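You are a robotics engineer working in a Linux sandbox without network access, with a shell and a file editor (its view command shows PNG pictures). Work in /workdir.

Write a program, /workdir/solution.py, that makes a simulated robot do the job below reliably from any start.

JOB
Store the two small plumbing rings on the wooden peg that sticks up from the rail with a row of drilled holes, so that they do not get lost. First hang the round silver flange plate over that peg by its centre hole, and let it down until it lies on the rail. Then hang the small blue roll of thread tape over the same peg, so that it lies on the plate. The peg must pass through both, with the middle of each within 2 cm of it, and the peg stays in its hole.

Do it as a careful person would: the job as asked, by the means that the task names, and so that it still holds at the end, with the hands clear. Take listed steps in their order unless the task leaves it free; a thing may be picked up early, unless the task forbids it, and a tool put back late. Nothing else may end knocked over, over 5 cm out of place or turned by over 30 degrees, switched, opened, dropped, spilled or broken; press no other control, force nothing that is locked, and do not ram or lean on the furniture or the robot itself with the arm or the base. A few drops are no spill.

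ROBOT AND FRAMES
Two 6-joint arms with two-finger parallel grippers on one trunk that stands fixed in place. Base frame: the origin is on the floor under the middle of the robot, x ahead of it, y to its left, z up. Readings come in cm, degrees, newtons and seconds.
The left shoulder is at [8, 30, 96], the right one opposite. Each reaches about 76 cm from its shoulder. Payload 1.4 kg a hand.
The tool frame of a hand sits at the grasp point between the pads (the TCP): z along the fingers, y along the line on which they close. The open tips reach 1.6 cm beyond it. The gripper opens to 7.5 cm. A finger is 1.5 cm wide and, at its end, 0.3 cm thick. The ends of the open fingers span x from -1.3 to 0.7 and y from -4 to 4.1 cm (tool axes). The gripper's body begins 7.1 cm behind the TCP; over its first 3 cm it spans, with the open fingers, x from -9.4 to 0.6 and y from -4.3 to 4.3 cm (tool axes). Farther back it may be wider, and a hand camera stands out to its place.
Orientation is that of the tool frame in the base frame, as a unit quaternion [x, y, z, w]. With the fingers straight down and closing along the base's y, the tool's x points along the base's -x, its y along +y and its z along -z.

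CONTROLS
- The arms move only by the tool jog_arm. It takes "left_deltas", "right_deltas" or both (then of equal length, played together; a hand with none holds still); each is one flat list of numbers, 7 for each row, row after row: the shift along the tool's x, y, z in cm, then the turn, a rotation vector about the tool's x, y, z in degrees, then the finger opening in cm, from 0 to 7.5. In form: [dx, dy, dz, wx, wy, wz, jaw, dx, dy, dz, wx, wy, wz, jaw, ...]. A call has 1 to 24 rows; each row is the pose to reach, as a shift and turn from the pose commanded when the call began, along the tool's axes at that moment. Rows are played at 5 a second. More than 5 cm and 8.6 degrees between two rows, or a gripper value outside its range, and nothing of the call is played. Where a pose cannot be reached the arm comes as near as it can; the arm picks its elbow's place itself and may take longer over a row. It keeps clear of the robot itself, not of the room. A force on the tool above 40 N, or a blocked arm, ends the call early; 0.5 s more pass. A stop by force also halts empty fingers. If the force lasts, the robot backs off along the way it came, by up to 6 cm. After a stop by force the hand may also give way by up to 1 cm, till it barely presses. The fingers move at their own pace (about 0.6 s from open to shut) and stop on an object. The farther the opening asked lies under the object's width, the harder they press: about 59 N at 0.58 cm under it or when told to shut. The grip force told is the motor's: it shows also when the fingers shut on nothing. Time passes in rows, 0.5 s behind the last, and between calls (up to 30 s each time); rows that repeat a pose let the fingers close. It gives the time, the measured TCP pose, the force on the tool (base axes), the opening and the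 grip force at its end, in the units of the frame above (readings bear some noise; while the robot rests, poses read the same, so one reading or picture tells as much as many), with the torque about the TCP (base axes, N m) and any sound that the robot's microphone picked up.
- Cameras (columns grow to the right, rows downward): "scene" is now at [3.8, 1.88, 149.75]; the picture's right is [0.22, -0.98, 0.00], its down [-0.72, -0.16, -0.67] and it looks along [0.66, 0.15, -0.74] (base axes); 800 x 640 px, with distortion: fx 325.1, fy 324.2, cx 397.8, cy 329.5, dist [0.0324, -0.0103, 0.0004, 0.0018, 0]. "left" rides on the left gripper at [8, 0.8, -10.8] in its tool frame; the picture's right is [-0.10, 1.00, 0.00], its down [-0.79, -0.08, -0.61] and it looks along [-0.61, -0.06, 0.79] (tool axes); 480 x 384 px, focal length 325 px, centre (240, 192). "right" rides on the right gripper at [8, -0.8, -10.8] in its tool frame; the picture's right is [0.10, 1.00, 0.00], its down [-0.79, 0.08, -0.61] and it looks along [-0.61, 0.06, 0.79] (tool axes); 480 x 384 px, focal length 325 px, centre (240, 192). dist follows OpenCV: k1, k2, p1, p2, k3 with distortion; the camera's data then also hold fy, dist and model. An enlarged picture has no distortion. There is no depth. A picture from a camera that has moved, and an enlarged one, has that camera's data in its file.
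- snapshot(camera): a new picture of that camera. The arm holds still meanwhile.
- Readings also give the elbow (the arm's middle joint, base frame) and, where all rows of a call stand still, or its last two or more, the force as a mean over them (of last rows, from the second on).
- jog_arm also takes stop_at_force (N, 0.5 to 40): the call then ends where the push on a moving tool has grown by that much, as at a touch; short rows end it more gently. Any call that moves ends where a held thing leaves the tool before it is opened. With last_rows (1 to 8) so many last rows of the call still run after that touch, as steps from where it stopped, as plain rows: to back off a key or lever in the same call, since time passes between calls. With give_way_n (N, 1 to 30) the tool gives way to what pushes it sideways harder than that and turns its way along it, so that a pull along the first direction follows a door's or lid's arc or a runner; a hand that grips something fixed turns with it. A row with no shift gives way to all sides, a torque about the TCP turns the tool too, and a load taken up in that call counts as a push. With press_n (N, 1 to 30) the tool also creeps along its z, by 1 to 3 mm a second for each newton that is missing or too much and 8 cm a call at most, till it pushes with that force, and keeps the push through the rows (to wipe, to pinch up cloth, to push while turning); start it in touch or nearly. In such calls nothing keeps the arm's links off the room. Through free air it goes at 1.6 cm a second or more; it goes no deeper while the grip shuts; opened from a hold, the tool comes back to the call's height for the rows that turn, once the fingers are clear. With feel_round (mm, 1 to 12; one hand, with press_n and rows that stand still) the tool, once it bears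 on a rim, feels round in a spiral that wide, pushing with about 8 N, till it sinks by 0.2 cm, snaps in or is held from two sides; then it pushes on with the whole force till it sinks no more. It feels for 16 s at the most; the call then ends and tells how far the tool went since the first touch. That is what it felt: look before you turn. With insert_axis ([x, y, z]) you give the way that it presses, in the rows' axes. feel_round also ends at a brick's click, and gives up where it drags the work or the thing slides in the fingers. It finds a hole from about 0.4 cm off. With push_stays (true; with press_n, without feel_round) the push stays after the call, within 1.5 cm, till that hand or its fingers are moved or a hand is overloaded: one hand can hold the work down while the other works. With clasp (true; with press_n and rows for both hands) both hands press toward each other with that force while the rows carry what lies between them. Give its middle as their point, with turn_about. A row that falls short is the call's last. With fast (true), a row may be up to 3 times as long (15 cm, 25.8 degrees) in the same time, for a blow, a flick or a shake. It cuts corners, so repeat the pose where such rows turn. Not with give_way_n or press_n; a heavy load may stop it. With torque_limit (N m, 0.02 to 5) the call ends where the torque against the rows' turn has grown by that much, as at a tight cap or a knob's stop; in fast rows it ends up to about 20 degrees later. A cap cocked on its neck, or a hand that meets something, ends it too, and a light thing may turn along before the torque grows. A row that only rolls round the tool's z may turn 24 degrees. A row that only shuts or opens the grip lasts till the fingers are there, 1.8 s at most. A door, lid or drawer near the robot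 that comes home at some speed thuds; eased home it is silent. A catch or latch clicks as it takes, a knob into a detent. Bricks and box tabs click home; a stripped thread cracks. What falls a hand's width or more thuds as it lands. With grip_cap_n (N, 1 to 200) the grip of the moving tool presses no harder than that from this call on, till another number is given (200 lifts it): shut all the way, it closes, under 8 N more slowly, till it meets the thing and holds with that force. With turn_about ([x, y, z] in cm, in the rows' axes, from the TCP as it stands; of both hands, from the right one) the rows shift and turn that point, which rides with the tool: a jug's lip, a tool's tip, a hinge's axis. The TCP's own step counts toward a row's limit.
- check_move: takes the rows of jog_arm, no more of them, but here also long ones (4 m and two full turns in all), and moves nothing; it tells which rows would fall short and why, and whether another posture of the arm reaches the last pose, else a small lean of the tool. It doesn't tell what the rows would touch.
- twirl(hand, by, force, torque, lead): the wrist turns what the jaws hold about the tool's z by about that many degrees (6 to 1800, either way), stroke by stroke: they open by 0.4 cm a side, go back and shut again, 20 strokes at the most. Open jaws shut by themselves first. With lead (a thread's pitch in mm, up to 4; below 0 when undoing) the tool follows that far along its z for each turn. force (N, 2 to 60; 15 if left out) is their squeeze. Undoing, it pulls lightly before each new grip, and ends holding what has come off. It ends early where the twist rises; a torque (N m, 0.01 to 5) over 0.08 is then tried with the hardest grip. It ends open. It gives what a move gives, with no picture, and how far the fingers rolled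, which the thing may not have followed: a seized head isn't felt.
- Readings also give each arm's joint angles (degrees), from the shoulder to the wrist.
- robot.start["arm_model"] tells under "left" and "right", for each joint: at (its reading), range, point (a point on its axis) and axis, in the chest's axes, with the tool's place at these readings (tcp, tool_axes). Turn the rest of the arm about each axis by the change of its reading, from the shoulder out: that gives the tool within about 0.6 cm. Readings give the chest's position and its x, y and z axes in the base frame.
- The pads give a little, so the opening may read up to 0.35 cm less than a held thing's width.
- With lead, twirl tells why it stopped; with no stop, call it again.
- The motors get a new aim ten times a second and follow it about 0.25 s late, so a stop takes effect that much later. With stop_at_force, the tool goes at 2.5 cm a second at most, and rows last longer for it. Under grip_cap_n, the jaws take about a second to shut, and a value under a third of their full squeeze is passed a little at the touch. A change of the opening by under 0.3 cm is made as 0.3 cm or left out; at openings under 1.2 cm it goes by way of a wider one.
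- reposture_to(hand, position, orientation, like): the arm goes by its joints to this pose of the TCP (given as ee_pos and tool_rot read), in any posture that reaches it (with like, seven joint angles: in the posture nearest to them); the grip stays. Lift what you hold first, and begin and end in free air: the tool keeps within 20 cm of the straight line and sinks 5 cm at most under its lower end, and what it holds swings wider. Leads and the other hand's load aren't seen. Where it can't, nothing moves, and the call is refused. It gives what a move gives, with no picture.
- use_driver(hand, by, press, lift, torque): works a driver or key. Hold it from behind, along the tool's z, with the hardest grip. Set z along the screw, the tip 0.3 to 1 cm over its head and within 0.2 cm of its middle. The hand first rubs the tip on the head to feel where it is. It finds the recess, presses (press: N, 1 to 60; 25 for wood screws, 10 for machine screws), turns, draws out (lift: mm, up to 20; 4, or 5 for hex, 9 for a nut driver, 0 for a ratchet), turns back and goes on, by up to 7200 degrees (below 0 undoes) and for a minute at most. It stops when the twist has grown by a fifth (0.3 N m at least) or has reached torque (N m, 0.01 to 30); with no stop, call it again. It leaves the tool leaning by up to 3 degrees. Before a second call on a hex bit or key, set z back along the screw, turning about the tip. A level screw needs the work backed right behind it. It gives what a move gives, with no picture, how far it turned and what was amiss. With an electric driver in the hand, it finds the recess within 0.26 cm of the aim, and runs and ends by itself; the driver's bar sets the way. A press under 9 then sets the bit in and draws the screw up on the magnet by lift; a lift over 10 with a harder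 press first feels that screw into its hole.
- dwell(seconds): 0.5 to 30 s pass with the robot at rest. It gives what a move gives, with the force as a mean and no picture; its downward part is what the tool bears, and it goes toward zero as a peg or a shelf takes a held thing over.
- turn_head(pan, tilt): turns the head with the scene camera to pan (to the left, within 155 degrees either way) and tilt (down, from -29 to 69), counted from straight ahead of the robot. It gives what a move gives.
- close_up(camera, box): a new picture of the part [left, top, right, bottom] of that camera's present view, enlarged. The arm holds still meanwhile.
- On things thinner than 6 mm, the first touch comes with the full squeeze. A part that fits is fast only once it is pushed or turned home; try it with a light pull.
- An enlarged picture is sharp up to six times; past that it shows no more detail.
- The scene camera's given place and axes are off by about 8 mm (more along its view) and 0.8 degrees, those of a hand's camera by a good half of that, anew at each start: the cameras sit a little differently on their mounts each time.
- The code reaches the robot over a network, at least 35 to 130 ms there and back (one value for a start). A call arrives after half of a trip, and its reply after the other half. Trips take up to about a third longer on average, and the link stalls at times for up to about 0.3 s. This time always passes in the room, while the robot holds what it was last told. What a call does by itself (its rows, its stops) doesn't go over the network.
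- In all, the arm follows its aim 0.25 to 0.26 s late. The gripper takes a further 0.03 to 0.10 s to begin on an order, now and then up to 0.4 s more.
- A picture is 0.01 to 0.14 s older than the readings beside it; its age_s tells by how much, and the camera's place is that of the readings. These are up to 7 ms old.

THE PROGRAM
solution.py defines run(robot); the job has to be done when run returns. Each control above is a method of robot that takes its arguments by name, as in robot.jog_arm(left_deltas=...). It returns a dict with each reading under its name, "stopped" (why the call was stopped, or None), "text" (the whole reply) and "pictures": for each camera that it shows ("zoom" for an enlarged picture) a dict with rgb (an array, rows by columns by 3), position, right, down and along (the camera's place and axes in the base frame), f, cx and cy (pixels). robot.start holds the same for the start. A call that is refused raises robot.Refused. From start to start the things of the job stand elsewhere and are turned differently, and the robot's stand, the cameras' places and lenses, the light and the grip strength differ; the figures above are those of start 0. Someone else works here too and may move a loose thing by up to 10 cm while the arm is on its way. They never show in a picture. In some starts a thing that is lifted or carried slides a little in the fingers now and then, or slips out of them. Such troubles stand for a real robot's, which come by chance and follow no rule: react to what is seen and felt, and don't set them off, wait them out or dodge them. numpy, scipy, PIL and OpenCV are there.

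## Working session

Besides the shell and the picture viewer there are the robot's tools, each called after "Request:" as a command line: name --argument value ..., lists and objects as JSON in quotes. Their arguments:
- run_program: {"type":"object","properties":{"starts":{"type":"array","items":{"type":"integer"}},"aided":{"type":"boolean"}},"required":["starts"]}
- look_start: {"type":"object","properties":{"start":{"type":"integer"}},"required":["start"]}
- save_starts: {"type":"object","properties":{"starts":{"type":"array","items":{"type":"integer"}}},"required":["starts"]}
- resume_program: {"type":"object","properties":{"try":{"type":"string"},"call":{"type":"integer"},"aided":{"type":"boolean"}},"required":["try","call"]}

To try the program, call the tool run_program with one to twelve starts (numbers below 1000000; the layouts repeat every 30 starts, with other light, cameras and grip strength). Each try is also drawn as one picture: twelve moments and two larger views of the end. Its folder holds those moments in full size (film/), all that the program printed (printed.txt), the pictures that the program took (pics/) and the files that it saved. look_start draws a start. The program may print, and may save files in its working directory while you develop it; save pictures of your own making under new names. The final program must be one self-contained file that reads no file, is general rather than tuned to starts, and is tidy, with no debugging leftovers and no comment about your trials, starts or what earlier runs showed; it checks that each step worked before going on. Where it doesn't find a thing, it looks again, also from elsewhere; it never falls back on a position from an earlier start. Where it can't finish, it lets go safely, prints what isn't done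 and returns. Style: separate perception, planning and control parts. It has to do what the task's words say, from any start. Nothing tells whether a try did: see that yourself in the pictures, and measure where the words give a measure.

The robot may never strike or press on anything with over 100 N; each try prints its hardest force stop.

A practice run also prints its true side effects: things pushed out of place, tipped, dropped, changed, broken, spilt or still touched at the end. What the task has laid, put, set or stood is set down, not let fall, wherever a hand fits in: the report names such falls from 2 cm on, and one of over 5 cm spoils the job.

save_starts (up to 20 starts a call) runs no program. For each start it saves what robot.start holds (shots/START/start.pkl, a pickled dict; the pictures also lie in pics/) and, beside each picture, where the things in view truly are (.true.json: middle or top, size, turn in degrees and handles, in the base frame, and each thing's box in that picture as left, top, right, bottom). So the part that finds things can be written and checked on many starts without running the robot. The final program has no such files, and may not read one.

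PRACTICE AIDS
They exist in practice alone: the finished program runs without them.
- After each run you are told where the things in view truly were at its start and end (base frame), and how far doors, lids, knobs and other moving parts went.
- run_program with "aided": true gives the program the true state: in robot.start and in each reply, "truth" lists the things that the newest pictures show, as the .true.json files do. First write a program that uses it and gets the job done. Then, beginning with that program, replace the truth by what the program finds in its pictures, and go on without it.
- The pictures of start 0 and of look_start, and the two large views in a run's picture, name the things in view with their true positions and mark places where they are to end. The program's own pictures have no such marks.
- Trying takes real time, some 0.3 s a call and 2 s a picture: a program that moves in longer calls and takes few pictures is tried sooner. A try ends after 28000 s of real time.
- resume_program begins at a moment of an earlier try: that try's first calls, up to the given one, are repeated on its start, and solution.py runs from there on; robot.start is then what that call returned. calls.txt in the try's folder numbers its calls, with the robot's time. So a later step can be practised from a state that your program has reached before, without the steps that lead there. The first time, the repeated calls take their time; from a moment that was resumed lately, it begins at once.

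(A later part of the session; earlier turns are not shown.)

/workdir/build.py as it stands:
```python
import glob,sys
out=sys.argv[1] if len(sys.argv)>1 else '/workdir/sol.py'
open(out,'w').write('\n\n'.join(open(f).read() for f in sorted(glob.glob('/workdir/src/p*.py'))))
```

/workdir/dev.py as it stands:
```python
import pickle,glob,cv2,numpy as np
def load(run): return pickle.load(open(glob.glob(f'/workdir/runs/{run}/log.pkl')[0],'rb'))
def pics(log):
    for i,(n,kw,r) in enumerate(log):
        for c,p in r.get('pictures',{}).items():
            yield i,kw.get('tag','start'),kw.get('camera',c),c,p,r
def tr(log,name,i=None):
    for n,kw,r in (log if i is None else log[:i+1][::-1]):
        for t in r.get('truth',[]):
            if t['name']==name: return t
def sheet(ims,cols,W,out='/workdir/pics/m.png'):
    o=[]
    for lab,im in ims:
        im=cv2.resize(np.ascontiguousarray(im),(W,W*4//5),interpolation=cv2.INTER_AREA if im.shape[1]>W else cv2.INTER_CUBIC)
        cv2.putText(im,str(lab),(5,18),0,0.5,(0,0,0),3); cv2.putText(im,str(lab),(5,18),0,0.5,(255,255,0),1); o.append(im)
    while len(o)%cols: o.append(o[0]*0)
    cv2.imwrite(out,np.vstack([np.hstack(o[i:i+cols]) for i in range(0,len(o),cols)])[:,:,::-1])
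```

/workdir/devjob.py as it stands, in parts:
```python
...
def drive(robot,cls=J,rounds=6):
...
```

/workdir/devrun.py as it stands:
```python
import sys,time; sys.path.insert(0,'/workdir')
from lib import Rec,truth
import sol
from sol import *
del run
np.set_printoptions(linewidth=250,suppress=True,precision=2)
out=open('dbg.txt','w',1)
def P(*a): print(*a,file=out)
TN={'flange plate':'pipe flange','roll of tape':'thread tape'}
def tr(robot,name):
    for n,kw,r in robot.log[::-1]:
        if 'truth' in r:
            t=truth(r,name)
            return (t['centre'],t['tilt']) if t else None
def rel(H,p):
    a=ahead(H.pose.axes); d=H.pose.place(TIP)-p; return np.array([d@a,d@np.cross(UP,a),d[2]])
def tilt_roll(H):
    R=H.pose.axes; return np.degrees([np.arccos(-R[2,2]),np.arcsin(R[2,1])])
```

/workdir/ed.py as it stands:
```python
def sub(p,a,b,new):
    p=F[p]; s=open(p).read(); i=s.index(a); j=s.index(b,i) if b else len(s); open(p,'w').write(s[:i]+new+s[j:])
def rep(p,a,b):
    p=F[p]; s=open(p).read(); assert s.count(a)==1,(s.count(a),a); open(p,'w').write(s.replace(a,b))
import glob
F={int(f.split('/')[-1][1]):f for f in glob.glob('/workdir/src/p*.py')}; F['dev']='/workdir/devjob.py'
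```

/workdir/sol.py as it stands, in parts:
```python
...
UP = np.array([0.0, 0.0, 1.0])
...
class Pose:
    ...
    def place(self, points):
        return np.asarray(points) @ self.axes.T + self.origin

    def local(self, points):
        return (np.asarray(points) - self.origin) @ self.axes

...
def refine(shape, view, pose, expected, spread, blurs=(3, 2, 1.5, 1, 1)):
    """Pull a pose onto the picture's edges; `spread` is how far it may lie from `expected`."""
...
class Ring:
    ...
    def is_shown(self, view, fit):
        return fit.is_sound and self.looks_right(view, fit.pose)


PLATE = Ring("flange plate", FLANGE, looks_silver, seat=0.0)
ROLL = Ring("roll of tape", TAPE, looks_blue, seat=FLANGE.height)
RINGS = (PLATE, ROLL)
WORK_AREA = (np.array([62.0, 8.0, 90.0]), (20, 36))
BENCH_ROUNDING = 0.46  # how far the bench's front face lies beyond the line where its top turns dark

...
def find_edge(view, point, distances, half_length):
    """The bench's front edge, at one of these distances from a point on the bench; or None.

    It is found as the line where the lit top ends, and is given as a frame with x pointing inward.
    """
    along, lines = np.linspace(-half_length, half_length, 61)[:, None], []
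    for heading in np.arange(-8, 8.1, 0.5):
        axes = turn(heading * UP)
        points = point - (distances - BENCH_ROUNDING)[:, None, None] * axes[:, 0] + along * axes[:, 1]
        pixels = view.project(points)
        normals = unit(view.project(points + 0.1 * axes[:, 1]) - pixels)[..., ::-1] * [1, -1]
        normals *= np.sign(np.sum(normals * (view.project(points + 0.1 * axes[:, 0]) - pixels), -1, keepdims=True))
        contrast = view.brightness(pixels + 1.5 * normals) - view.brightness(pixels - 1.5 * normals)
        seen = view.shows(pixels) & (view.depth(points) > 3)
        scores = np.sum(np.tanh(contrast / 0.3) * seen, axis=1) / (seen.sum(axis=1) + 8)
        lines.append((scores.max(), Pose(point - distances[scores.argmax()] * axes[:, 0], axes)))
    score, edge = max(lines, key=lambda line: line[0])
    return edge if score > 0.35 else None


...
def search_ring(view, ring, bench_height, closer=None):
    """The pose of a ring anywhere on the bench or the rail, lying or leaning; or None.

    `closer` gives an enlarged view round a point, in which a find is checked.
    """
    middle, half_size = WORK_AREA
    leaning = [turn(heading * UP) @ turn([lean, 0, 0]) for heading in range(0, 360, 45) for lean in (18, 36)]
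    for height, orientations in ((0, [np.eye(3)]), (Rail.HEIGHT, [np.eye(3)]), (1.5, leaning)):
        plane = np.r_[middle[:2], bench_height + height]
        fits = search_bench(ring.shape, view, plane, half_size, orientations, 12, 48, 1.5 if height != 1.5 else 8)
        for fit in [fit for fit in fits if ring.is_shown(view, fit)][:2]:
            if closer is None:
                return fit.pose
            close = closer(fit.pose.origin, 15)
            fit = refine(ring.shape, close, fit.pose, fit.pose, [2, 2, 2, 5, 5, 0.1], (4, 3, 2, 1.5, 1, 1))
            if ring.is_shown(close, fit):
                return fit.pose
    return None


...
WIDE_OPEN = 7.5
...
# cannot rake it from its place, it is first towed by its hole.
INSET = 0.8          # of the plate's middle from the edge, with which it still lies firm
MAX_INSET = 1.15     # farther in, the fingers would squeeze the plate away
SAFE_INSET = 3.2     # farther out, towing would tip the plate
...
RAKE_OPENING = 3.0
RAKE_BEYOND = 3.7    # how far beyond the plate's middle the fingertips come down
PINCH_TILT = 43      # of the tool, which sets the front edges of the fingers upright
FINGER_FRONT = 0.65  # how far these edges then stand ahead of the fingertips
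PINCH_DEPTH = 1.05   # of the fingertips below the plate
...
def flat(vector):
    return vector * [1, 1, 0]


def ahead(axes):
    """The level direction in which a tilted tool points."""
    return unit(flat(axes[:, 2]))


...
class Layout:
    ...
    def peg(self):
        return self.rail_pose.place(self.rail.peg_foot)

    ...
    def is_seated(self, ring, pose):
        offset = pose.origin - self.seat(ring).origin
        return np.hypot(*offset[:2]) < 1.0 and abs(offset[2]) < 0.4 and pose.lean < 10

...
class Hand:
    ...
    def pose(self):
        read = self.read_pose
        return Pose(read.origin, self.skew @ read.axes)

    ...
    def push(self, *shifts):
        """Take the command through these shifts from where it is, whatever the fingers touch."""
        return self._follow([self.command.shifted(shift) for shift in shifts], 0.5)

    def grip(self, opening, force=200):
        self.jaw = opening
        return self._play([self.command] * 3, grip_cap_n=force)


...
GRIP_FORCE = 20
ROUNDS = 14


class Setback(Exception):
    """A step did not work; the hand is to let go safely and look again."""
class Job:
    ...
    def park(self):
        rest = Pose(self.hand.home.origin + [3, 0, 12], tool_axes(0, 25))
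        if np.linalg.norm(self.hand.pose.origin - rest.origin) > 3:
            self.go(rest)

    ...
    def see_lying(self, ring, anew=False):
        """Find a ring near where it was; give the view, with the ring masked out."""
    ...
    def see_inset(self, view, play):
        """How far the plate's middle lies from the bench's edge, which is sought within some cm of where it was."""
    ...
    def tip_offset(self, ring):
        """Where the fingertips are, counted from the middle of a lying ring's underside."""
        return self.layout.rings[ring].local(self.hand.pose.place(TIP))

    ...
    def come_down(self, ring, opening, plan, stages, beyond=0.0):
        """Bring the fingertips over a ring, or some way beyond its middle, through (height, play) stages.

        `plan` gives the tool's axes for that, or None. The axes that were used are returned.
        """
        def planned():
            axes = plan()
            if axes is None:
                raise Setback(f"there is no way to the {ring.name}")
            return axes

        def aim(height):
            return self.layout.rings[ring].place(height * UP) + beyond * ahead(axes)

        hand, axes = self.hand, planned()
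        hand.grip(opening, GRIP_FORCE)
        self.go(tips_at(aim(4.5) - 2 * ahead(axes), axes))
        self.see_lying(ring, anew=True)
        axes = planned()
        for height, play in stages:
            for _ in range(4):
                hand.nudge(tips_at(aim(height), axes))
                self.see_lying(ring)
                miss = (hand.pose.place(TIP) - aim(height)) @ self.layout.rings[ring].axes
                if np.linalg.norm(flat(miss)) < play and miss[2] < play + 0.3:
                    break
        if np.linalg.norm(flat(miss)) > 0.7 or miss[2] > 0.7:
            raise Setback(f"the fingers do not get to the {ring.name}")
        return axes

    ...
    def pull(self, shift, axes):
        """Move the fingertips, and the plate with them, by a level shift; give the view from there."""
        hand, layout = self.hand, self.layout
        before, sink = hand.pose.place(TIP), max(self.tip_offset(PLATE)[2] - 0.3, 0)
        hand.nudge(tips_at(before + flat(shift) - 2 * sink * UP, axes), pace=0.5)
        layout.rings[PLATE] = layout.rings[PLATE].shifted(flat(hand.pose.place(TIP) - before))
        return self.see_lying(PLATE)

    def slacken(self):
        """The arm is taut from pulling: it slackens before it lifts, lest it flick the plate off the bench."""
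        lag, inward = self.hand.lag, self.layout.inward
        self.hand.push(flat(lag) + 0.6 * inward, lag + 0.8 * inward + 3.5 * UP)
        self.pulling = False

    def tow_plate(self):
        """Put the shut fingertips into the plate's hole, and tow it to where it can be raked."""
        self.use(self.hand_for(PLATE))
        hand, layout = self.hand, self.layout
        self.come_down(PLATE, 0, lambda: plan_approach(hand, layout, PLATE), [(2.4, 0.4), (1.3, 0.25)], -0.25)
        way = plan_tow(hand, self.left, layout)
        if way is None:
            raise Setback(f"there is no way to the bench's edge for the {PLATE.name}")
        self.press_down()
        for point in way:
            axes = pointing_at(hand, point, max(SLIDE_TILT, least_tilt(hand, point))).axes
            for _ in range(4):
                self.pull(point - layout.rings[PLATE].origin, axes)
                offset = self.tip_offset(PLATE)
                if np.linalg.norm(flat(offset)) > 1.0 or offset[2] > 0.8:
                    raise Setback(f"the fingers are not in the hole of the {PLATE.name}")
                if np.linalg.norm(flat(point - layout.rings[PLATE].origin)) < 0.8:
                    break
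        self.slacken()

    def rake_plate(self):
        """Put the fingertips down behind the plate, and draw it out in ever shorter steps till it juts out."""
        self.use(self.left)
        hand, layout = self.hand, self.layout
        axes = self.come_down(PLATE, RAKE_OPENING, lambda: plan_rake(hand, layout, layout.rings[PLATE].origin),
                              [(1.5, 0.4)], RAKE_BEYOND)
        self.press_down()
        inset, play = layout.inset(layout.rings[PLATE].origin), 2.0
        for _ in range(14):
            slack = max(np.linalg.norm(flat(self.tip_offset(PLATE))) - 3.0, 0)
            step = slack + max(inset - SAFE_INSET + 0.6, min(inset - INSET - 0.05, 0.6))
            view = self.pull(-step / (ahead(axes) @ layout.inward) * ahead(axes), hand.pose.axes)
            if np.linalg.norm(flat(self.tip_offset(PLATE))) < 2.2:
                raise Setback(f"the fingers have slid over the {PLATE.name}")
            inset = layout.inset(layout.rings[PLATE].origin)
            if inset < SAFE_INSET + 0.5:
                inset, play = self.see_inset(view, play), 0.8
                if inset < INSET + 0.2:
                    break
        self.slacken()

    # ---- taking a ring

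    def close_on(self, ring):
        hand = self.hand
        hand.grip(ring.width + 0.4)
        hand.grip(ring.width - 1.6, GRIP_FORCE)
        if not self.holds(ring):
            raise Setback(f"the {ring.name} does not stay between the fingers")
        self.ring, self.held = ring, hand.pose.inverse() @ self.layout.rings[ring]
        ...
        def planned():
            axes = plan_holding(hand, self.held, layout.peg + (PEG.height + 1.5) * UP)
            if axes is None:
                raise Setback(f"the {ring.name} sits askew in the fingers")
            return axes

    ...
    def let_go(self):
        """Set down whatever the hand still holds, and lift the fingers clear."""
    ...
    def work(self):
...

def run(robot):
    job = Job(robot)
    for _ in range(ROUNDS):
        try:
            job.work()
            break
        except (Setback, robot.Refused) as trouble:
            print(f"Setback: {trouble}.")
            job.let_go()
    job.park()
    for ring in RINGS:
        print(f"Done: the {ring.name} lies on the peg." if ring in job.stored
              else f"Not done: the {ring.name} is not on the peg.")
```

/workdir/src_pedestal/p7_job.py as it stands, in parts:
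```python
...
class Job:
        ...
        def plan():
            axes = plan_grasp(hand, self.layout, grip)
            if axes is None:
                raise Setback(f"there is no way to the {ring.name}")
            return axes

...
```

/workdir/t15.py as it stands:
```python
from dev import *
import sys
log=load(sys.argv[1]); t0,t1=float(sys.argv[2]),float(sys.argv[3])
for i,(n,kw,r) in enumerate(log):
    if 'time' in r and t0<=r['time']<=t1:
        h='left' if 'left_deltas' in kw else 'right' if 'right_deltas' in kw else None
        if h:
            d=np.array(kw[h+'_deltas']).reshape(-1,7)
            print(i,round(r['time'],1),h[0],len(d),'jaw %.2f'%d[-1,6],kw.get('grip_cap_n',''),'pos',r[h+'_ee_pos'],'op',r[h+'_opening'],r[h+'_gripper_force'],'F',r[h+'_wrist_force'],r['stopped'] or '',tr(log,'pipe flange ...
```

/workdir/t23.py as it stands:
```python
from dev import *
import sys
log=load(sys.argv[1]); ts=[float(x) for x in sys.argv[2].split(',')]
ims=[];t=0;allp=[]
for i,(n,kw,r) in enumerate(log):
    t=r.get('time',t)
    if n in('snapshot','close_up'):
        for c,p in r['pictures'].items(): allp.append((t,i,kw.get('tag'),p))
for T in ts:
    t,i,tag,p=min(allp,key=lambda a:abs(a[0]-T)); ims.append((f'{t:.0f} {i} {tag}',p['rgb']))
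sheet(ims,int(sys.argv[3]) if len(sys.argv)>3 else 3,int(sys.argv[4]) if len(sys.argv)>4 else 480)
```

```bash
cd /workdir; python - <<'E'
from ed import *
rep(4,'BENCH_ROUNDING = 0.46  # how far the bench\'s front face lies beyond the line where its top turns dark',
 'SHADE_LINE = np.array([0.84, 0.0, -0.15])  # where the bench\'s rounded top turns dark, counted from its front edge')
rep(4,'points = point - (distances - BENCH_ROUNDING)[:, None, None] * axes[:, 0] + along * axes[:, 1]',
 'points = point + axes @ SHADE_LINE - distances[:, None, None] * axes[:, 0] + along * axes[:, 1]')
rep(4,'''            if closer is None:
                return fit.pose
            close = closer(fit.pose.origin, 15)
            fit = refine(ring.shape, close, fit.pose, fit.pose, [2, 2, 2, 5, 5, 0.1], (4, 3, 2, 1.5, 1, 1))
            if ring.is_shown(close, fit):
                return fit.pose
''','''            close = closer(fit.pose.origin, 15) if closer else view
            fit = refine(ring.shape, close, fit.pose, fit.pose, [2, 2, 2, 5, 5, 0.1], (4, 3, 2, 1.5, 1, 1))
            if ring.is_shown(close, fit) and fit.points > 120 and (closer or fit.support > 0.62):
                return fit.pose
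''')
rep(5,"INSET = 0.8          #","INSET = 0.95         #")
rep(5,"return np.hypot(*offset[:2]) < 1.0 and abs(offset[2]) < 0.4 and pose.lean < 10",
      "return np.hypot(*offset[:2]) < 1.0 and abs(offset[2]) < (0.4 if ring is ROLL else 1.0) and pose.lean < 10")
sub(7,'''        def planned():
            axes = plan()''','''        hand.grip(opening, GRIP_FORCE)''','''        def aim(height):
            return self.layout.rings[ring].place(height * UP) + beyond * ahead(axes)

        hand, axes = self.hand, plan()
        if axes is None:
            raise Setback(f"there is no way to the {ring.name}")
''')
rep(7,'''        self.see_lying(ring, anew=True)
        axes = planned()
''','''        self.see_lying(ring, anew=True)
        better = plan()
        axes = axes if better is None else better
''')
sub(7,"    def slacken(self):","    def tow_plate",'''    def slacken(self):
        """Take the strain of the pull off the arm, and lift the fingers."""
        lag, inward = self.hand.lag, self.layout.inward
        self.hand.push(flat(lag) + 0.6 * inward, lag + 0.8 * inward + 3.5 * UP)
        self.pulling = False

''')
sub(7,"        inset, play = layout.inset(layout.rings[PLATE].origin), 2.0","    # ---- taking a ring",'''        inset, play = layout.inset(layout.rings[PLATE].origin), 2.0
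        for _ in range(14):
            slack = max(np.linalg.norm(flat(self.tip_offset(PLATE))) - RAKE_TOUCH, 0)
            step = max(inset - SAFE_INSET + 0.6, 0 if slack > 0.25 else min(inset - INSET, 0.6))
            view = self.pull(-(slack + step / (ahead(axes) @ layout.inward)) * ahead(axes), hand.pose.axes)
            if np.linalg.norm(flat(self.tip_offset(PLATE))) < RAKE_TOUCH - 0.8:
                raise Setback(f"the fingers have slid over the {PLATE.name}")
            inset = layout.inset(layout.rings[PLATE].origin)
            if inset < SAFE_INSET + 0.5:
                inset, play = self.see_inset(view, play), 0.8
                if inset < INSET + 0.13:
                    break
        # The hand sways as it slackens, so the fingers first part from the plate, lest they push it over the edge.
        hand.push(0.3 * ahead(axes))
        hand.grip(WIDE_OPEN)
        self.slacken()

''')
rep(5,"RAKE_BEYOND = 3.7    # how far beyond the plate's middle the fingertips come down\n","RAKE_BEYOND = 3.7    # how far beyond the plate's middle the fingertips come down\nRAKE_TOUCH = 3.0     # and how far beyond it they are as they touch it\n")
sub(7,"def run(robot):",None,'''def run(robot):
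    job, setbacks = Job(robot), []
    while len(setbacks) < MAX_SETBACKS and all(setbacks.count(setback) < MAX_REPEATS for setback in setbacks):
        try:
            job.work()
            break
        except (Setback, robot.Refused) as trouble:
            setbacks.append(str(trouble))
            print(f"Setback: {trouble}.")
            job.let_go()
    job.park()
    for ring in RINGS:
        print(f"Done: the {ring.name} lies on the peg." if ring in job.stored
              else f"Not done: the {ring.name} is not on the peg.")
''')
rep(7,"ROUNDS = 14\n","MAX_SETBACKS = 14\nMAX_REPEATS = 5  # of one and the same setback\n")
E
python build.py; python - <<'E'
import pickle,glob
from sol import *
for f in sorted(glob.glob('/tmp/inset_*.pkl')):
    o=[]
    for i,view,ring,edge,t in pickle.load(open(f,'rb')):
        e=find_edge(view,ring.origin,edge.local(ring.origin)[0]+np.arange(-.8,.8,.04),12)
        o.append(round(e.local(ring.origin)[0]-t,2))
    print(f,np.array(o))
E
cat > solution.py <<'E'
import sys; sys.path.insert(0,'/workdir')
from devjob import *
def run(robot): drive(robot)
E
```

```text
/tmp/inset_030_start34.pkl [ 0.08  0.03 -0.04 -0.11 -0.05]
/tmp/inset_030_start39.pkl []
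/tmp/inset_031_start31.pkl [ 0.23  0.19  0.15  0.1  -0.09 -0.01]
/tmp/inset_031_start39.pkl [ 0.09  0.2  -0.09  0.11  0.05]
/tmp/inset_031_start48.pkl [ 0.23  0.13  0.16  0.04  0.04 -0.08  0.04]
```

Request:
run_program --starts '[69,60,61,75]' --aided true

```text
start 69: the program ran to its end; ended at 147 s after 98 calls; force stops 0; side effects: none; picture: runs/034_start69/film.png
truly, at the start (base frame, cm): pipe flange middle [55.0, -5.0, 90.5], turned 0.0 degrees; fitter's bench top top [93.0, -5.0, 90.0], turned 90.0 degrees; thread tape middle [51.2, 5.9, 90.7], turned -130.0 degrees; shelf pin middle [55.0, -30.0, 90.8], turned 178.0 degrees; sanding disc middle [55.5, 22.0, 90.1], turned 0.0 degrees; wood glue bottle middle [58.0, 37.0, 98.4], turned 60.0 degrees; shelf pin middle [59.3, -22.4, 90.8], turned -163.0 degrees; hardware tray middle [61.0, -35.0, 91.5], turned 90.0 degrees; cup hinge middle [62.5, -27.3, 91.1], turned -177.0 degrees; cup hinge middle [62.4, -35.4, 91.1], turned -171.0 degrees; shelf pin middle [63.3, -22.5, 90.8], turned -171.0 degrees; sanding disc middle [58.0, 51.0, 90.1], turned 0.0 degrees; shelf pin middle [66.7, -22.4, 90.8], turned -165.0 degrees; joining peg middle [65.0, 13.5, 93.7], turned 0.0 degrees; dowelled rail middle [65.0, 11.0, 91.7], turned 90.0 degrees; digital level button middle [72.5, 49.8, 95.0], slid to -0.0 (shut 0.0, open 0.4)
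truly, at the end (base frame, cm): pipe flange middle [64.9, 13.5, 93.8], turned -18.0 degrees; fitter's bench top top [93.0, -5.0, 90.0], turned 90.0 degrees; thread tape middle [65.0, 13.6, 95.0], turned -118.0 degrees; shelf pin middle [55.0, -30.0, 90.8], turned 178.0 degrees; wood glue bottle middle [58.0, 37.0, 98.4], turned 60.0 degrees; sanding disc middle [55.5, 22.0, 90.1], turned 0.0 degrees; shelf pin middle [59.3, -22.4, 90.8], turned -163.0 degrees; hardware tray middle [61.0, -35.0, 91.5], turned 90.0 degrees; cup hinge middle [62.5, -27.3, 91.1], turned -177.0 degrees; cup hinge middle [62.4, -35.4, 91.1], turned -171.0 degrees; shelf pin middle [63.3, -22.5, 90.8], turned -171.0 degrees; sanding disc middle [58.0, 51.0, 90.1], turned 0.0 degrees; shelf pin middle [66.7, -22.4, 90.8], turned -165.0 degrees; joining peg middle [65.0, 13.5, 93.7], turned 0.0 degrees; dowelled rail middle [65.0, 11.0, 91.7], turned 90.0 degrees; digital level middle [72.0, 57.0, 92.2], turned 92.0 degrees
truly, parts that move: digital level button slides from 0 (shut) to 4 (open) mm: -0 at the start, -0 to -0 on the way, -0 at the end; hinge stile screw slides from 0 (shut) to 14 (open) mm: 0 at the start, 0 to 0 on the way, 0 at the end; drill chuck turns from 0 (shut) to 360 (open) degrees: 0 at the start, 0 to 0 on the way, 0 at the end

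start 60: the program ran to its end; ended at 215 s after 129 calls; force stops 0; side effects: flange tipped; flange on the floor; picture: runs/034_start60/film.png
truly, at the start (base frame, cm): pipe flange middle [55.0, 5.0, 90.5], turned 0.0 degrees; fitter's bench top top [93.0, 5.0, 90.0], turned 90.0 degrees; thread tape middle [64.5, 5.8, 90.7], turned -92.0 degrees; sanding disc middle [55.5, 32.0, 90.1], turned 0.0 degrees; cabinet knob middle [57.3, -32.0, 91.7], turned 65.0 degrees; shelf pin middle [55.0, -20.0, 90.8], turned 178.0 degrees; hardware tray middle [61.0, -25.0, 91.5], turned 90.0 degrees; cabinet knob middle [61.8, -32.4, 91.7], turned 93.0 degrees; cup hinge middle [62.4, -25.4, 91.1], turned -171.0 degrees; wood glue bottle middle [58.0, 47.0, 98.4], turned 60.0 degrees; cabinet knob middle [65.8, -32.3, 91.7], turned 95.0 degrees; shelf pin middle [59.3, -12.4, 90.8], turned -163.0 degrees; joining peg middle [65.0, 23.5, 93.7], turned 0.0 degrees; cup hinge middle [62.5, -17.3, 91.1], turned -177.0 degrees; dowelled rail middle [65.0, 21.0, 91.7], turned 90.0 degrees; shelf pin middle [63.3, -12.5, 90.8], turned -171.0 degrees
truly, at the end (base frame, cm): fitter's bench top top [93.0, 5.0, 90.0], turned 90.0 degrees; thread tape middle [64.5, 5.8, 90.7], turned -92.0 degrees; cabinet knob middle [57.3, -32.0, 91.7], turned 65.0 degrees; cabinet knob middle [56.7, -36.8, 91.7], turned 70.0 degrees; shelf pin middle [55.0, -20.0, 90.8], turned 178.0 degrees; cabinet knob middle [61.8, -32.4, 91.7], turned 93.0 degrees; hardware tray middle [61.0, -25.0, 91.5], turned 90.0 degrees; cabinet knob middle [61.4, -37.1, 91.7], turned 84.0 degrees; cup hinge middle [62.4, -25.4, 91.1], turned -171.0 degrees; cabinet knob middle [65.8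, -32.3, 91.7], turned 95.0 degrees; cabinet knob middle [66.2, -36.8, 91.7], turned 110.0 degrees; shelf pin middle [59.3, -12.4, 90.8], turned -163.0 degrees; cup hinge middle [62.5, -17.3, 91.1], turned -177.0 degrees; shelf pin middle [63.3, -12.5, 90.8], turned -171.0 degrees; shelf pin middle [66.7, -12.4, 90.8], turned -165.0 degrees; drawer pull middle [62.0, -55.0, 90.5], turned 97.0 degrees
truly, parts that move: hinge stile screw slides from 0 (shut) to 14 (open) mm: 0 at the start, 0 to 0 on the way, 0 at the end

start 61: the program ran to its end; ended at 173 s after 115 calls; force stops 0; side effects: none; picture: runs/034_start61/film.png
truly, at the start (base frame, cm): pipe flange middle [60.0, 5.0, 90.5], turned 0.0 degrees; fitter's bench top top [98.0, 5.0, 90.0], turned 90.0 degrees; thread tape middle [57.2, 12.4, 90.7], turned -89.0 degrees; sanding disc middle [60.5, 32.0, 90.1], turned 0.0 degrees; shelf pin middle [60.0, -20.0, 90.8], turned 178.0 degrees; cabinet knob middle [62.3, -32.0, 91.7], turned 65.0 degrees; cabinet knob middle [61.7, -36.8, 91.7], turned 70.0 degrees; hardware tray middle [66.0, -25.0, 91.5], turned 90.0 degrees; cabinet knob middle [66.8, -32.4, 91.7], turned 93.0 degrees; cup hinge middle [67.4, -25.4, 91.1], turned -171.0 degrees; wood glue bottle middle [63.0, 47.0, 98.4], turned 60.0 degrees; shelf pin middle [64.3, -12.4, 90.8], turned -163.0 degrees; cabinet knob middle [70.8, -32.3, 91.7], turned 95.0 degrees; cup hinge middle [67.5, -17.3, 91.1], turned -177.0 degrees; joining peg middle [70.0, 23.5, 93.7], turned 0.0 degrees; dowelled rail middle [70.0, 21.0, 91.7], turned 90.0 degrees
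truly, at the end (base frame, cm): pipe flange middle [69.8, 23.5, 93.8], turned -9.0 degrees; fitter's bench top top [98.0, 5.0, 90.0], turned 90.0 degrees; thread tape middle [70.1, 23.6, 95.0], turned -76.0 degrees; sanding disc middle [60.5, 32.0, 90.1], turned 0.0 degrees; shelf pin middle [60.0, -20.0, 90.8], turned 178.0 degrees; cabinet knob middle [62.3, -32.0, 91.7], turned 65.0 degrees; cabinet knob middle [61.7, -36.8, 91.7], turned 70.0 degrees; hardware tray middle [66.0, -25.0, 91.5], turned 90.0 degrees; cabinet knob middle [66.8, -32.4, 91.7], turned 93.0 degrees; joining peg middle [70.0, 23.5, 93.7], turned 0.0 degrees; cup hinge middle [67.4, -25.4, 91.1], turned -171.0 degrees; dowelled rail middle [70.0, 21.0, 91.7], turned 90.0 degrees; shelf pin middle [64.3, -12.4, 90.8], turned -163.0 degrees; cabinet knob middle [70.8, -32.3, 91.7], turned 95.0 degrees; cup hinge middle [67.5, -17.3, 91.1], turned -177.0 degrees; cabinet knob middle [71.2, -36.8, 91.7], turned 110.0 degrees
truly, parts that move: hinge stile screw slides from 0 (shut) to 14 (open) mm: 0 at the start, 0 to 0 on the way, 0 at the end

start 75: the program ran to its end; ended at 314 s after 207 calls; force stops 0; side effects: none; picture: runs/034_start75/film.png
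truly, at the start (base frame, cm): pipe flange middle [60.0, -5.0, 90.5], turned 0.0 degrees; fitter's bench top top [98.0, -5.0, 90.0], turned 90.0 degrees; thread tape middle [56.1, 10.2, 90.7], turned 42.0 degrees; sanding disc middle [60.5, 22.0, 90.1], turned 0.0 degrees; wood glue bottle middle [63.0, 37.0, 98.4], turned 60.0 degrees; shelf pin middle [64.3, -22.4, 90.8], turned -163.0 degrees; hardware tray middle [66.0, -35.0, 91.5], turned 90.0 degrees; cup hinge middle [67.5, -27.3, 91.1], turned -177.0 degrees; cup hinge middle [67.4, -35.4, 91.1], turned -171.0 degrees; shelf pin middle [68.3, -22.5, 90.8], turned -171.0 degrees; sanding disc middle [63.0, 51.0, 90.1], turned 0.0 degrees; shelf pin middle [71.7, -22.4, 90.8], turned -165.0 degrees; joining peg middle [70.0, 13.5, 93.7], turned 0.0 degrees; dowelled rail middle [70.0, 11.0, 91.7], turned 90.0 degrees; cabinet knob middle [71.2, -46.8, 91.7], turned 110.0 degrees; digital level button middle [77.5, 49.8, 95.0], slid to -0.0 (shut 0.0, open 0.4)
truly, at the end (base frame, cm): pipe flange middle [69.9, 13.6, 93.8], turned 2.0 degrees; fitter's bench top top [98.0, -5.0, 90.0], turned 90.0 degrees; thread tape middle [69.9, 13.7, 95.1], turned 50.0 degrees; wood glue bottle middle [63.0, 37.0, 98.4], turned 60.0 degrees; sanding disc middle [60.5, 22.0, 90.1], turned 0.0 degrees; shelf pin middle [64.3, -22.4, 90.8], turned -163.0 degrees; cabinet knob middle [62.3, -42.0, 91.7], turned 65.0 degrees; hardware tray middle [66.0, -35.0, 91.5], turned 90.0 degrees; cabinet knob middle [61.7, -46.8, 91.7], turned 70.0 degrees; cup hinge middle [67.5, -27.3, 91.1], turned -177.0 degrees; cup hinge middle [67.4, -35.4, 91.1], turned -171.0 degrees; shelf pin middle [68.3, -22.5, 90.8], turned -171.0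 degrees; cabinet knob middle [66.8, -42.4, 91.7], turned 93.0 degrees; sanding disc middle [63.0, 51.0, 90.1], turned 0.0 degrees; cabinet knob middle [66.4, -47.1, 91.7], turned 84.0 degrees; shelf pin middle [71.7, -22.4, 90.8], turned -165.0 degrees
truly, parts that move: digital level button slides from 0 (shut) to 4 (open) mm: -0 at the start, -0 to -0 on the way, -0 at the end; hinge stile screw slides from 0 (shut) to 14 (open) mm: 0 at the start, 0 to 0 on the way, 0 at the end
```

```bash
cd /workdir; cut -c1-170 runs/034_start60/dbg.txt; for s in 69 61 75; do echo == $s; grep -v "  pull\|  pinch\|  both" runs/034_start$s/dbg.txt | cut -c1-170; done
```

```text
survey [(array([54.8,  4.8, 90.8]), 0, 7.2), (array([64.5,  5.6, 90.5]), 0, 17.0)] [55.0, 5.0, 90.5] [64.5, 5.8, 90.7]
 down flan 3 [ 3.69 -0.03  1.09] l t26 tr[36.  0.] op3.04 0.1N el44
 press [3.74 0.01 0.15] [4.5, -3.0, 5.2]
  pull [-5.35 -0.05] [2.81 0.14 0.22] [5.7, -3.3, 2.4] ([52.1, 5.1, 90.5], 0)
  pull [-1.48 -0.01] [2.81 0.14 0.22] [6.3, -1.8, 2.4] ([50.7, 5.0, 90.5], 0)
   inset 3.53 true 3.3 head 1.0
  pull [-0.93 -0.01] [2.83 0.14 0.23] [5.4, -2.2, 2.7] ([49.7, 5.1, 90.5], 0)
   inset 2.51 true 2.3 head 1.5
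  pull [-0.6  -0.01] [2.84 0.14 0.23] [5.1, -1.0, 1.9] ([49.1, 5.1, 90.5], 0)
   inset 1.83 true 1.7 head 1.5
  pull [-0.6  -0.01] [2.83 0.14 0.23] [5.2, -2.2, 1.6] ([48.5, 5.0, 90.5], 0)
   inset 1.16 true 1.1 head 2.0
  pull [-0.21 -0.  ] [2.84 0.14 0.23] [4.7, -2.4, 1.7] ([48.4, 5.0, 90.5], 0)
   inset 0.94 true 1.0 head 2.0
   inset 1.02 true 1.0 head 1.0
  pinch [-3.17 -0.33  1.59] [-0.2, -0.2, 1.2]
  pinch [-2.96 -0.1  -0.37] [-1.4, 0.3, 1.3]
  pinch [-1.3   0.14 -0.75] [-5.8, 3.2, -1.2]
SETBACK the flange plate is not between the fingers l t64 tr[42.  1.] op4.64 0.1N el96 [24.6, 6.6, 4.3]31 [64.5, 5.8, 90.7]
survey [(array([64.6,  5.6, 90.5]), 0, 17.1)] - [64.5, 5.8, 90.7]
 down flan 0 [-24.67 -36.4   10.3 ] r t121 tr[24. -0.] op7.52 0.0N el91
SETBACK there is no way to the flange plate r t121 tr[24. -0.] op7.52 0.0N el91 - [64.5, 5.8, 90.7]
SETBACK the rail is not where it was l t147 tr[16. -1.] op7.52 0.1N el60 - [64.5, 5.8, 90.7]
SETBACK the rail is not where it was l t173 tr[16. -1.] op7.52 0.0N el60 - [64.5, 5.8, 90.7]
SETBACK the rail with the peg is not to be seen l t176 tr[16. -1.] op7.52 0.1N el60 - [64.5, 5.8, 90.7]
SETBACK the rail is not where it was l t210 tr[16. -1.] op7.52 0.0N el60 - [64.5, 5.8, 90.7]
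END l t215 tr[17. -1.] op7.52 0.1N el60 - [64.5, 5.8, 90.7]
== 69
survey [(array([54.3, -5.3, 90.9]), 0, 7.4), (array([50.9,  5.6, 90.7]), 0, 3.8)] [55.0, -5.0, 90.5] [51.2, 5.9, 90.7]
 down flan 3 [3.99 0.06 1.95] l t26 tr[45. -0.] op3.16 0.0N el36
 press [3.94 0.09 0.25] [-6.3, 4.3, 3.9]
   inset 3.23 true 3.1 head 1.0
   inset 2.55 true 2.4 head 0.5
   inset 1.76 true 1.7 head 1.5
   inset 1.32 true 1.3 head 1.0
   inset 0.95 true 0.9 head 1.0
   inset 0.87 true 0.8 head 1.5
pinched [-1.4   0.02 -1.31] l t76 tr[42.  1.] op5.95 19.4N el70 [52.6, -0.4, 94.4]1 [51.2, 5.9, 90.7]
inspect 1 [64.9, 13.5, 93.9] [51.2, 5.9, 90.7]
 down roll 5 [-0.04 -0.12  0.62] l t116 tr[46. -0.] op6.79 0.0N el101
inspect 2 [64.9, 13.5, 93.8] [65.0, 13.6, 95.0]
END l t147 tr[25.  0.] op6.88 0.0N el92 [64.9, 13.5, 93.8] [65.0, 13.6, 95.0]
== 61
survey [(array([59.6,  5. , 90.1]), 0, 7.3), (array([57.1, 12.4, 90. ]), 0, 4.6)] [60.0, 5.0, 90.5] [57.2, 12.4, 90.7]
 down flan 3 [ 3.9  -0.01  1.69] l t27 tr[45. -0.] op3.02 0.1N el31
 press [ 3.93 -0.01  0.22] [4.4, -2.5, 5.1]
   inset 3.20 true 3.1 head 1.5
   inset 2.62 true 2.5 head 2.0
   inset 2.03 true 2.0 head 2.0
   inset 1.21 true 1.4 head 2.5
   inset 1.06 true 1.1 head 3.5
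   inset 1.18 true 1.1 head 1.0
 down flan 2 [3.36 0.1  1.26] l t64 tr[36. -0.] op3.02 0.1N el51
 press [ 3.8  -0.09  0.24] [5.0, -4.2, 5.1]
   inset 1.24 true 1.1 head 1.5
   inset 1.23 true 1.1 head 1.5
   inset 1.18 true 1.1 head 1.5
   inset 1.15 true 1.1 head 2.0
   inset 1.01 true 1.0 head 2.0
   inset 1.01 true 1.0 head 1.5
pinched [-1.51  0.01 -1.3 ] l t105 tr[42.  1.] op5.9 16.9N el68 [57.8, 6.7, 94.2]2 [57.2, 12.4, 90.7]
inspect 1 [69.8, 23.5, 93.9] [57.2, 12.4, 90.7]
 down roll 5 [ 0.04 -0.08  0.47] l t141 tr[50.  0.] op6.88 0.1N el95
inspect 2 [69.8, 23.5, 93.8] [70.1, 23.6, 95.0]2
END l t172 tr[25. -0.] op6.84 0.0N el91 [69.8, 23.5, 93.8] [70.1, 23.6, 95.0]2
== 75
survey [(array([59.8, -5.2, 90.8]), 0, 7.4), (array([56.1, 10. , 90.4]), 0, 3.9)] [60.0, -5.0, 90.5] [56.1, 10.2, 90.7]
 down flan 4 [-0.3   0.1   1.26] r t36 tr[39. -0.] op0.0 9.3N el45
 press [0.12 0.13 0.28] [4.6, 1.4, 3.2]
 down flan 3 [ 3.79 -0.05  1.86] l t68 tr[45. -1.] op3.11 0.0N el41
 press [ 3.77 -0.08  0.26] [3.1, -3.4, 5.6]
   inset 3.09 true 2.9 head 2.5
   inset 3.09 true 2.9 head 2.5
   inset 2.40 true 2.3 head 2.5
   inset 1.77 true 1.7 head 3.0
   inset 1.03 true 1.1 head 3.0
   inset 1.07 true 1.0 head 2.5
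SETBACK the flange plate does not stay between the fingers l t105 tr[40.  1.] op4.66 0.0N el67 [55.4, -1.3, 90.5] [56.1, 10.2, 90.7]
survey [(array([55.2, -1.6, 90.7]), 0, 2.8), (array([56.1,  9.9, 90.4]), 0, 3.8)] [55.4, -1.3, 90.5] [56.1, 10.2, 90.7]
 down flan 3 [ 3.85 -0.06  1.54] l t133 tr[45. -0.] op3.15 0.1N el35
 press [ 3.73 -0.04  0.26] [5.8, -5.1, 6.9]
   inset 3.12 true 3.0 head 3.0
   inset 3.17 true 3.0 head 2.5
   inset 2.34 true 2.2 head 2.5
   inset 1.50 true 1.6 head 2.5
   inset 1.06 true 1.0 head 3.0
   inset 0.90 true 0.9 head 2.5
pinched [-1.17 -0.06 -0.74] l t175 tr[43. -0.] op5.96 19.8N el47 [57.3, -1.1, 94.5]1 [56.1, 10.2, 90.7]
SETBACK the flange plate is not between the fingers l t177 tr[49. -1.] op4.51 0.1N el72 [57.6, 2.9, 90.5] [56.1, 10.2, 90.7]
survey [(array([57.4,  2.6, 90.7]), 0, 5.1), (array([56.2,  9.9, 90.4]), 0, 3.9)] [57.6, 2.9, 90.5] [56.1, 10.2, 90.7]
 down flan 3 [ 3.7  -0.07  1.11] l t203 tr[44.  0.] op3.11 0.1N el43
 press [ 3.8  -0.08  0.22] [6.8, -4.4, 6.6]
   inset 2.81 true 2.7 head 2.5
   inset 2.08 true 2.0 head 3.0
   inset 1.55 true 1.5 head 3.0
   inset 0.92 true 0.9 head 3.0
   inset 0.96 true 0.9 head 2.5
pinched [-1.29 -0.02 -1.17] l t247 tr[43.  0.] op5.92 18.2N el58 [57.7, 2.3, 94.4]1 [56.1, 10.2, 90.7]
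inspect 1 [69.8, 13.6, 93.9] [56.1, 10.2, 90.7]
 down roll 4 [ 0.05 -0.08  0.24] l t282 tr[49. -0.] op6.81 0.1N el98
inspect 2 [69.9, 13.6, 93.8] [69.9, 13.7, 95.1]
END l t314 tr[25.  0.] op6.88 0.0N el94 [69.9, 13.6, 93.8] [69.9, 13.7, 95.1]
```

```bash
cd /workdir; python t15.py 034_start60 48 66; echo; python t15.py 034_start75 92 106; echo; python t15.py 034_start75 160 180;  grep "  pinch" runs/034_start75/dbg.txt; python t23.py 034_start60 53,56,58 3 480
```

```text
35 50.1 l 8 jaw 7.50  pos [44.22, 4.61, 95.51] op 7.48 0.0 F [3.8, -3.3, 1.0]  [48.4, 5.0, 90.5]
37 53.5 l 10 jaw 7.50  pos [44.64, 4.44, 93.34] op 7.48 0.0 F [-0.2, -0.2, 1.2]  [48.4, 5.0, 90.5]
39 56.0 l 8 jaw 7.50  pos [45.07, 4.73, 91.31] op 7.48 0.0 F [-1.4, 0.3, 1.3]  [48.4, 5.0, 90.5]
41 58.4 l 7 jaw 7.50  pos [46.63, 4.98, 90.99] op 7.48 0.1 F [-5.8, 3.2, -1.2]  [48.4, 5.0, 90.5]
43 59.9 l 3 jaw 6.50 200 pos [46.64, 4.91, 90.97] op 6.48 0.1 F [-5.0, 3.2, 0.3]  [48.4, 5.0, 90.5]
44 61.5 l 3 jaw 4.50 20 pos [46.64, 4.89, 90.99] op 5.96 16.7 F [-3.8, 2.2, 0.8]  [48.4, 5.0, 90.5]
45 63.7 l 20 jaw 4.50  pos [46.34, 4.86, 92.31] op 4.64 0.1 F [0.8, -0.2, -0.9] stopped in row 6 (left hand): the held thing left the tool; the commanded pose is now the measured one [24.6, 6.6, 4.3]
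46 65.1 l 3 jaw 7.50 200 pos [46.32, 4.84, 92.31] op 7.52 0.1 F [-0.2, -0.6, 0.3]  [28.0, 8.2, 0.5]

55 93.0 l 8 jaw 7.50  pos [49.68, -1.92, 94.07] op 7.47 0.0 F [2.1, -2.9, 1.8]  [53.4, -1.2, 90.5]
57 95.1 l 6 jaw 7.50  pos [49.77, -1.6, 92.95] op 7.47 0.0 F [1.9, -1.8, 1.1]  [53.4, -1.2, 90.5]
59 97.5 l 7 jaw 7.50  pos [49.95, -1.32, 91.87] op 7.47 0.0 F [-1.6, 0.6, 1.2]  [53.4, -1.2, 90.5]
61 99.3 l 4 jaw 7.50  pos [49.98, -1.35, 91.06] op 7.47 0.0 F [0.0, 0.6, 1.3]  [53.4, -1.2, 90.5]
63 101.6 l 7 jaw 7.50  pos [51.58, -1.46, 90.99] op 7.47 0.1 F [-9.3, 6.3, 0.8]  [53.4, -1.2, 90.5]
65 103.4 l 3 jaw 6.50 200 pos [51.57, -1.56, 90.96] op 6.47 0.9 F [-7.9, 4.3, 0.5]  [53.4, -1.2, 90.5]
66 104.8 l 3 jaw 4.50 20 pos [51.43, -1.5, 90.97] op 4.66 0.0 F [1.6, -1.1, -0.4] stopped in row 1 (left hand): the held thing left the tool; the commanded pose is now the measured one [55.4, -1.3, 90.5]

103 160.8 l 6 jaw 7.50  pos [49.92, -1.79, 92.63] op 7.47 0.1 F [-3.4, 1.6, -0.4]  [53.3, -1.5, 90.5]
105 162.9 l 6 jaw 7.50  pos [50.14, -1.86, 91.59] op 7.47 0.1 F [-0.7, -0.3, 1.0]  [53.3, -1.5, 90.5]
107 164.6 l 4 jaw 7.50  pos [49.98, -1.71, 90.96] op 7.47 0.0 F [0.8, -0.6, 1.2]  [53.3, -1.5, 90.5]
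109 166.9 l 7 jaw 7.50  pos [51.51, -1.64, 91.12] op 7.47 0.0 F [-4.0, 1.7, 1.5]  [53.3, -1.5, 90.5]
111 168.5 l 3 jaw 6.50 200 pos [51.54, -1.77, 91.13] op 6.47 0.1 F [-2.5, 1.0, 1.4]  [53.3, -1.5, 90.5]
112 169.9 l 3 jaw 4.50 20 pos [51.55, -1.86, 91.13] op 5.96 20.1 F [-5.3, 3.5, 0.1]  [53.3, -1.7, 90.5]
113 174.6 l 20 jaw 4.50  pos [55.49, -1.3, 95.2] op 5.96 19.8 F [-7.0, 4.6, -2.3]  [57.3, -1.1, 94.5]
115 177.0 l 18 jaw 4.50  pos [56.9, 4.57, 96.64] op 4.51 0.1 F [-1.1, 0.9, -1.1] stopped in row 7 (left hand): the held thing left the tool; the commanded pose is now the measured one [57.6, 2.9, 90.5]
116 178.4 l 3 jaw 7.50 200 pos [56.89, 4.57, 96.6] op 7.51 0.0 F [-0.7, 0.2, -0.5]  [57.6, 2.9, 90.5]
  pinch [-3.2  -0.49  2.21] [2.1, -2.9, 1.8]
  pinch [-3.13 -0.17  1.13] [1.9, -1.8, 1.1]
  pinch [-3.07  0.07  0.09] [-1.6, 0.6, 1.2]
  pinch [-3.26  0.1  -0.68] [0.0, 0.6, 1.3]
  pinch [-1.75 -0.1  -0.75] [-9.3, 6.3, 0.8]
  pinch [-3.   -0.41  2.23] [-3.0, 1.8, 0.4]
  pinch [-2.84 -0.06  0.8 ] [-3.4, 1.6, -0.4]
  pinch [-2.72 -0.13 -0.19] [-0.7, -0.3, 1.0]
  pinch [-2.97  0.09 -0.83] [0.8, -0.6, 1.2]
  pinch [-1.15  0.1  -0.73] [-4.0, 1.7, 1.5]
  pinch [-3.2  -0.45  1.46] [3.9, -4.4, 1.7]
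  pinch [-2.75 -0.14  0.46] [-2.0, 1.0, 1.6]
  pinch [-3.26  0.18 -0.85] [-0.7, 0.1, 1.4]
  pinch [-1.2   0.18 -0.85] [-7.3, 4.3, -0.3]
  pinch [-1.29 -0.01 -1.1 ] [-6.6, 3.4, 0.3]
```

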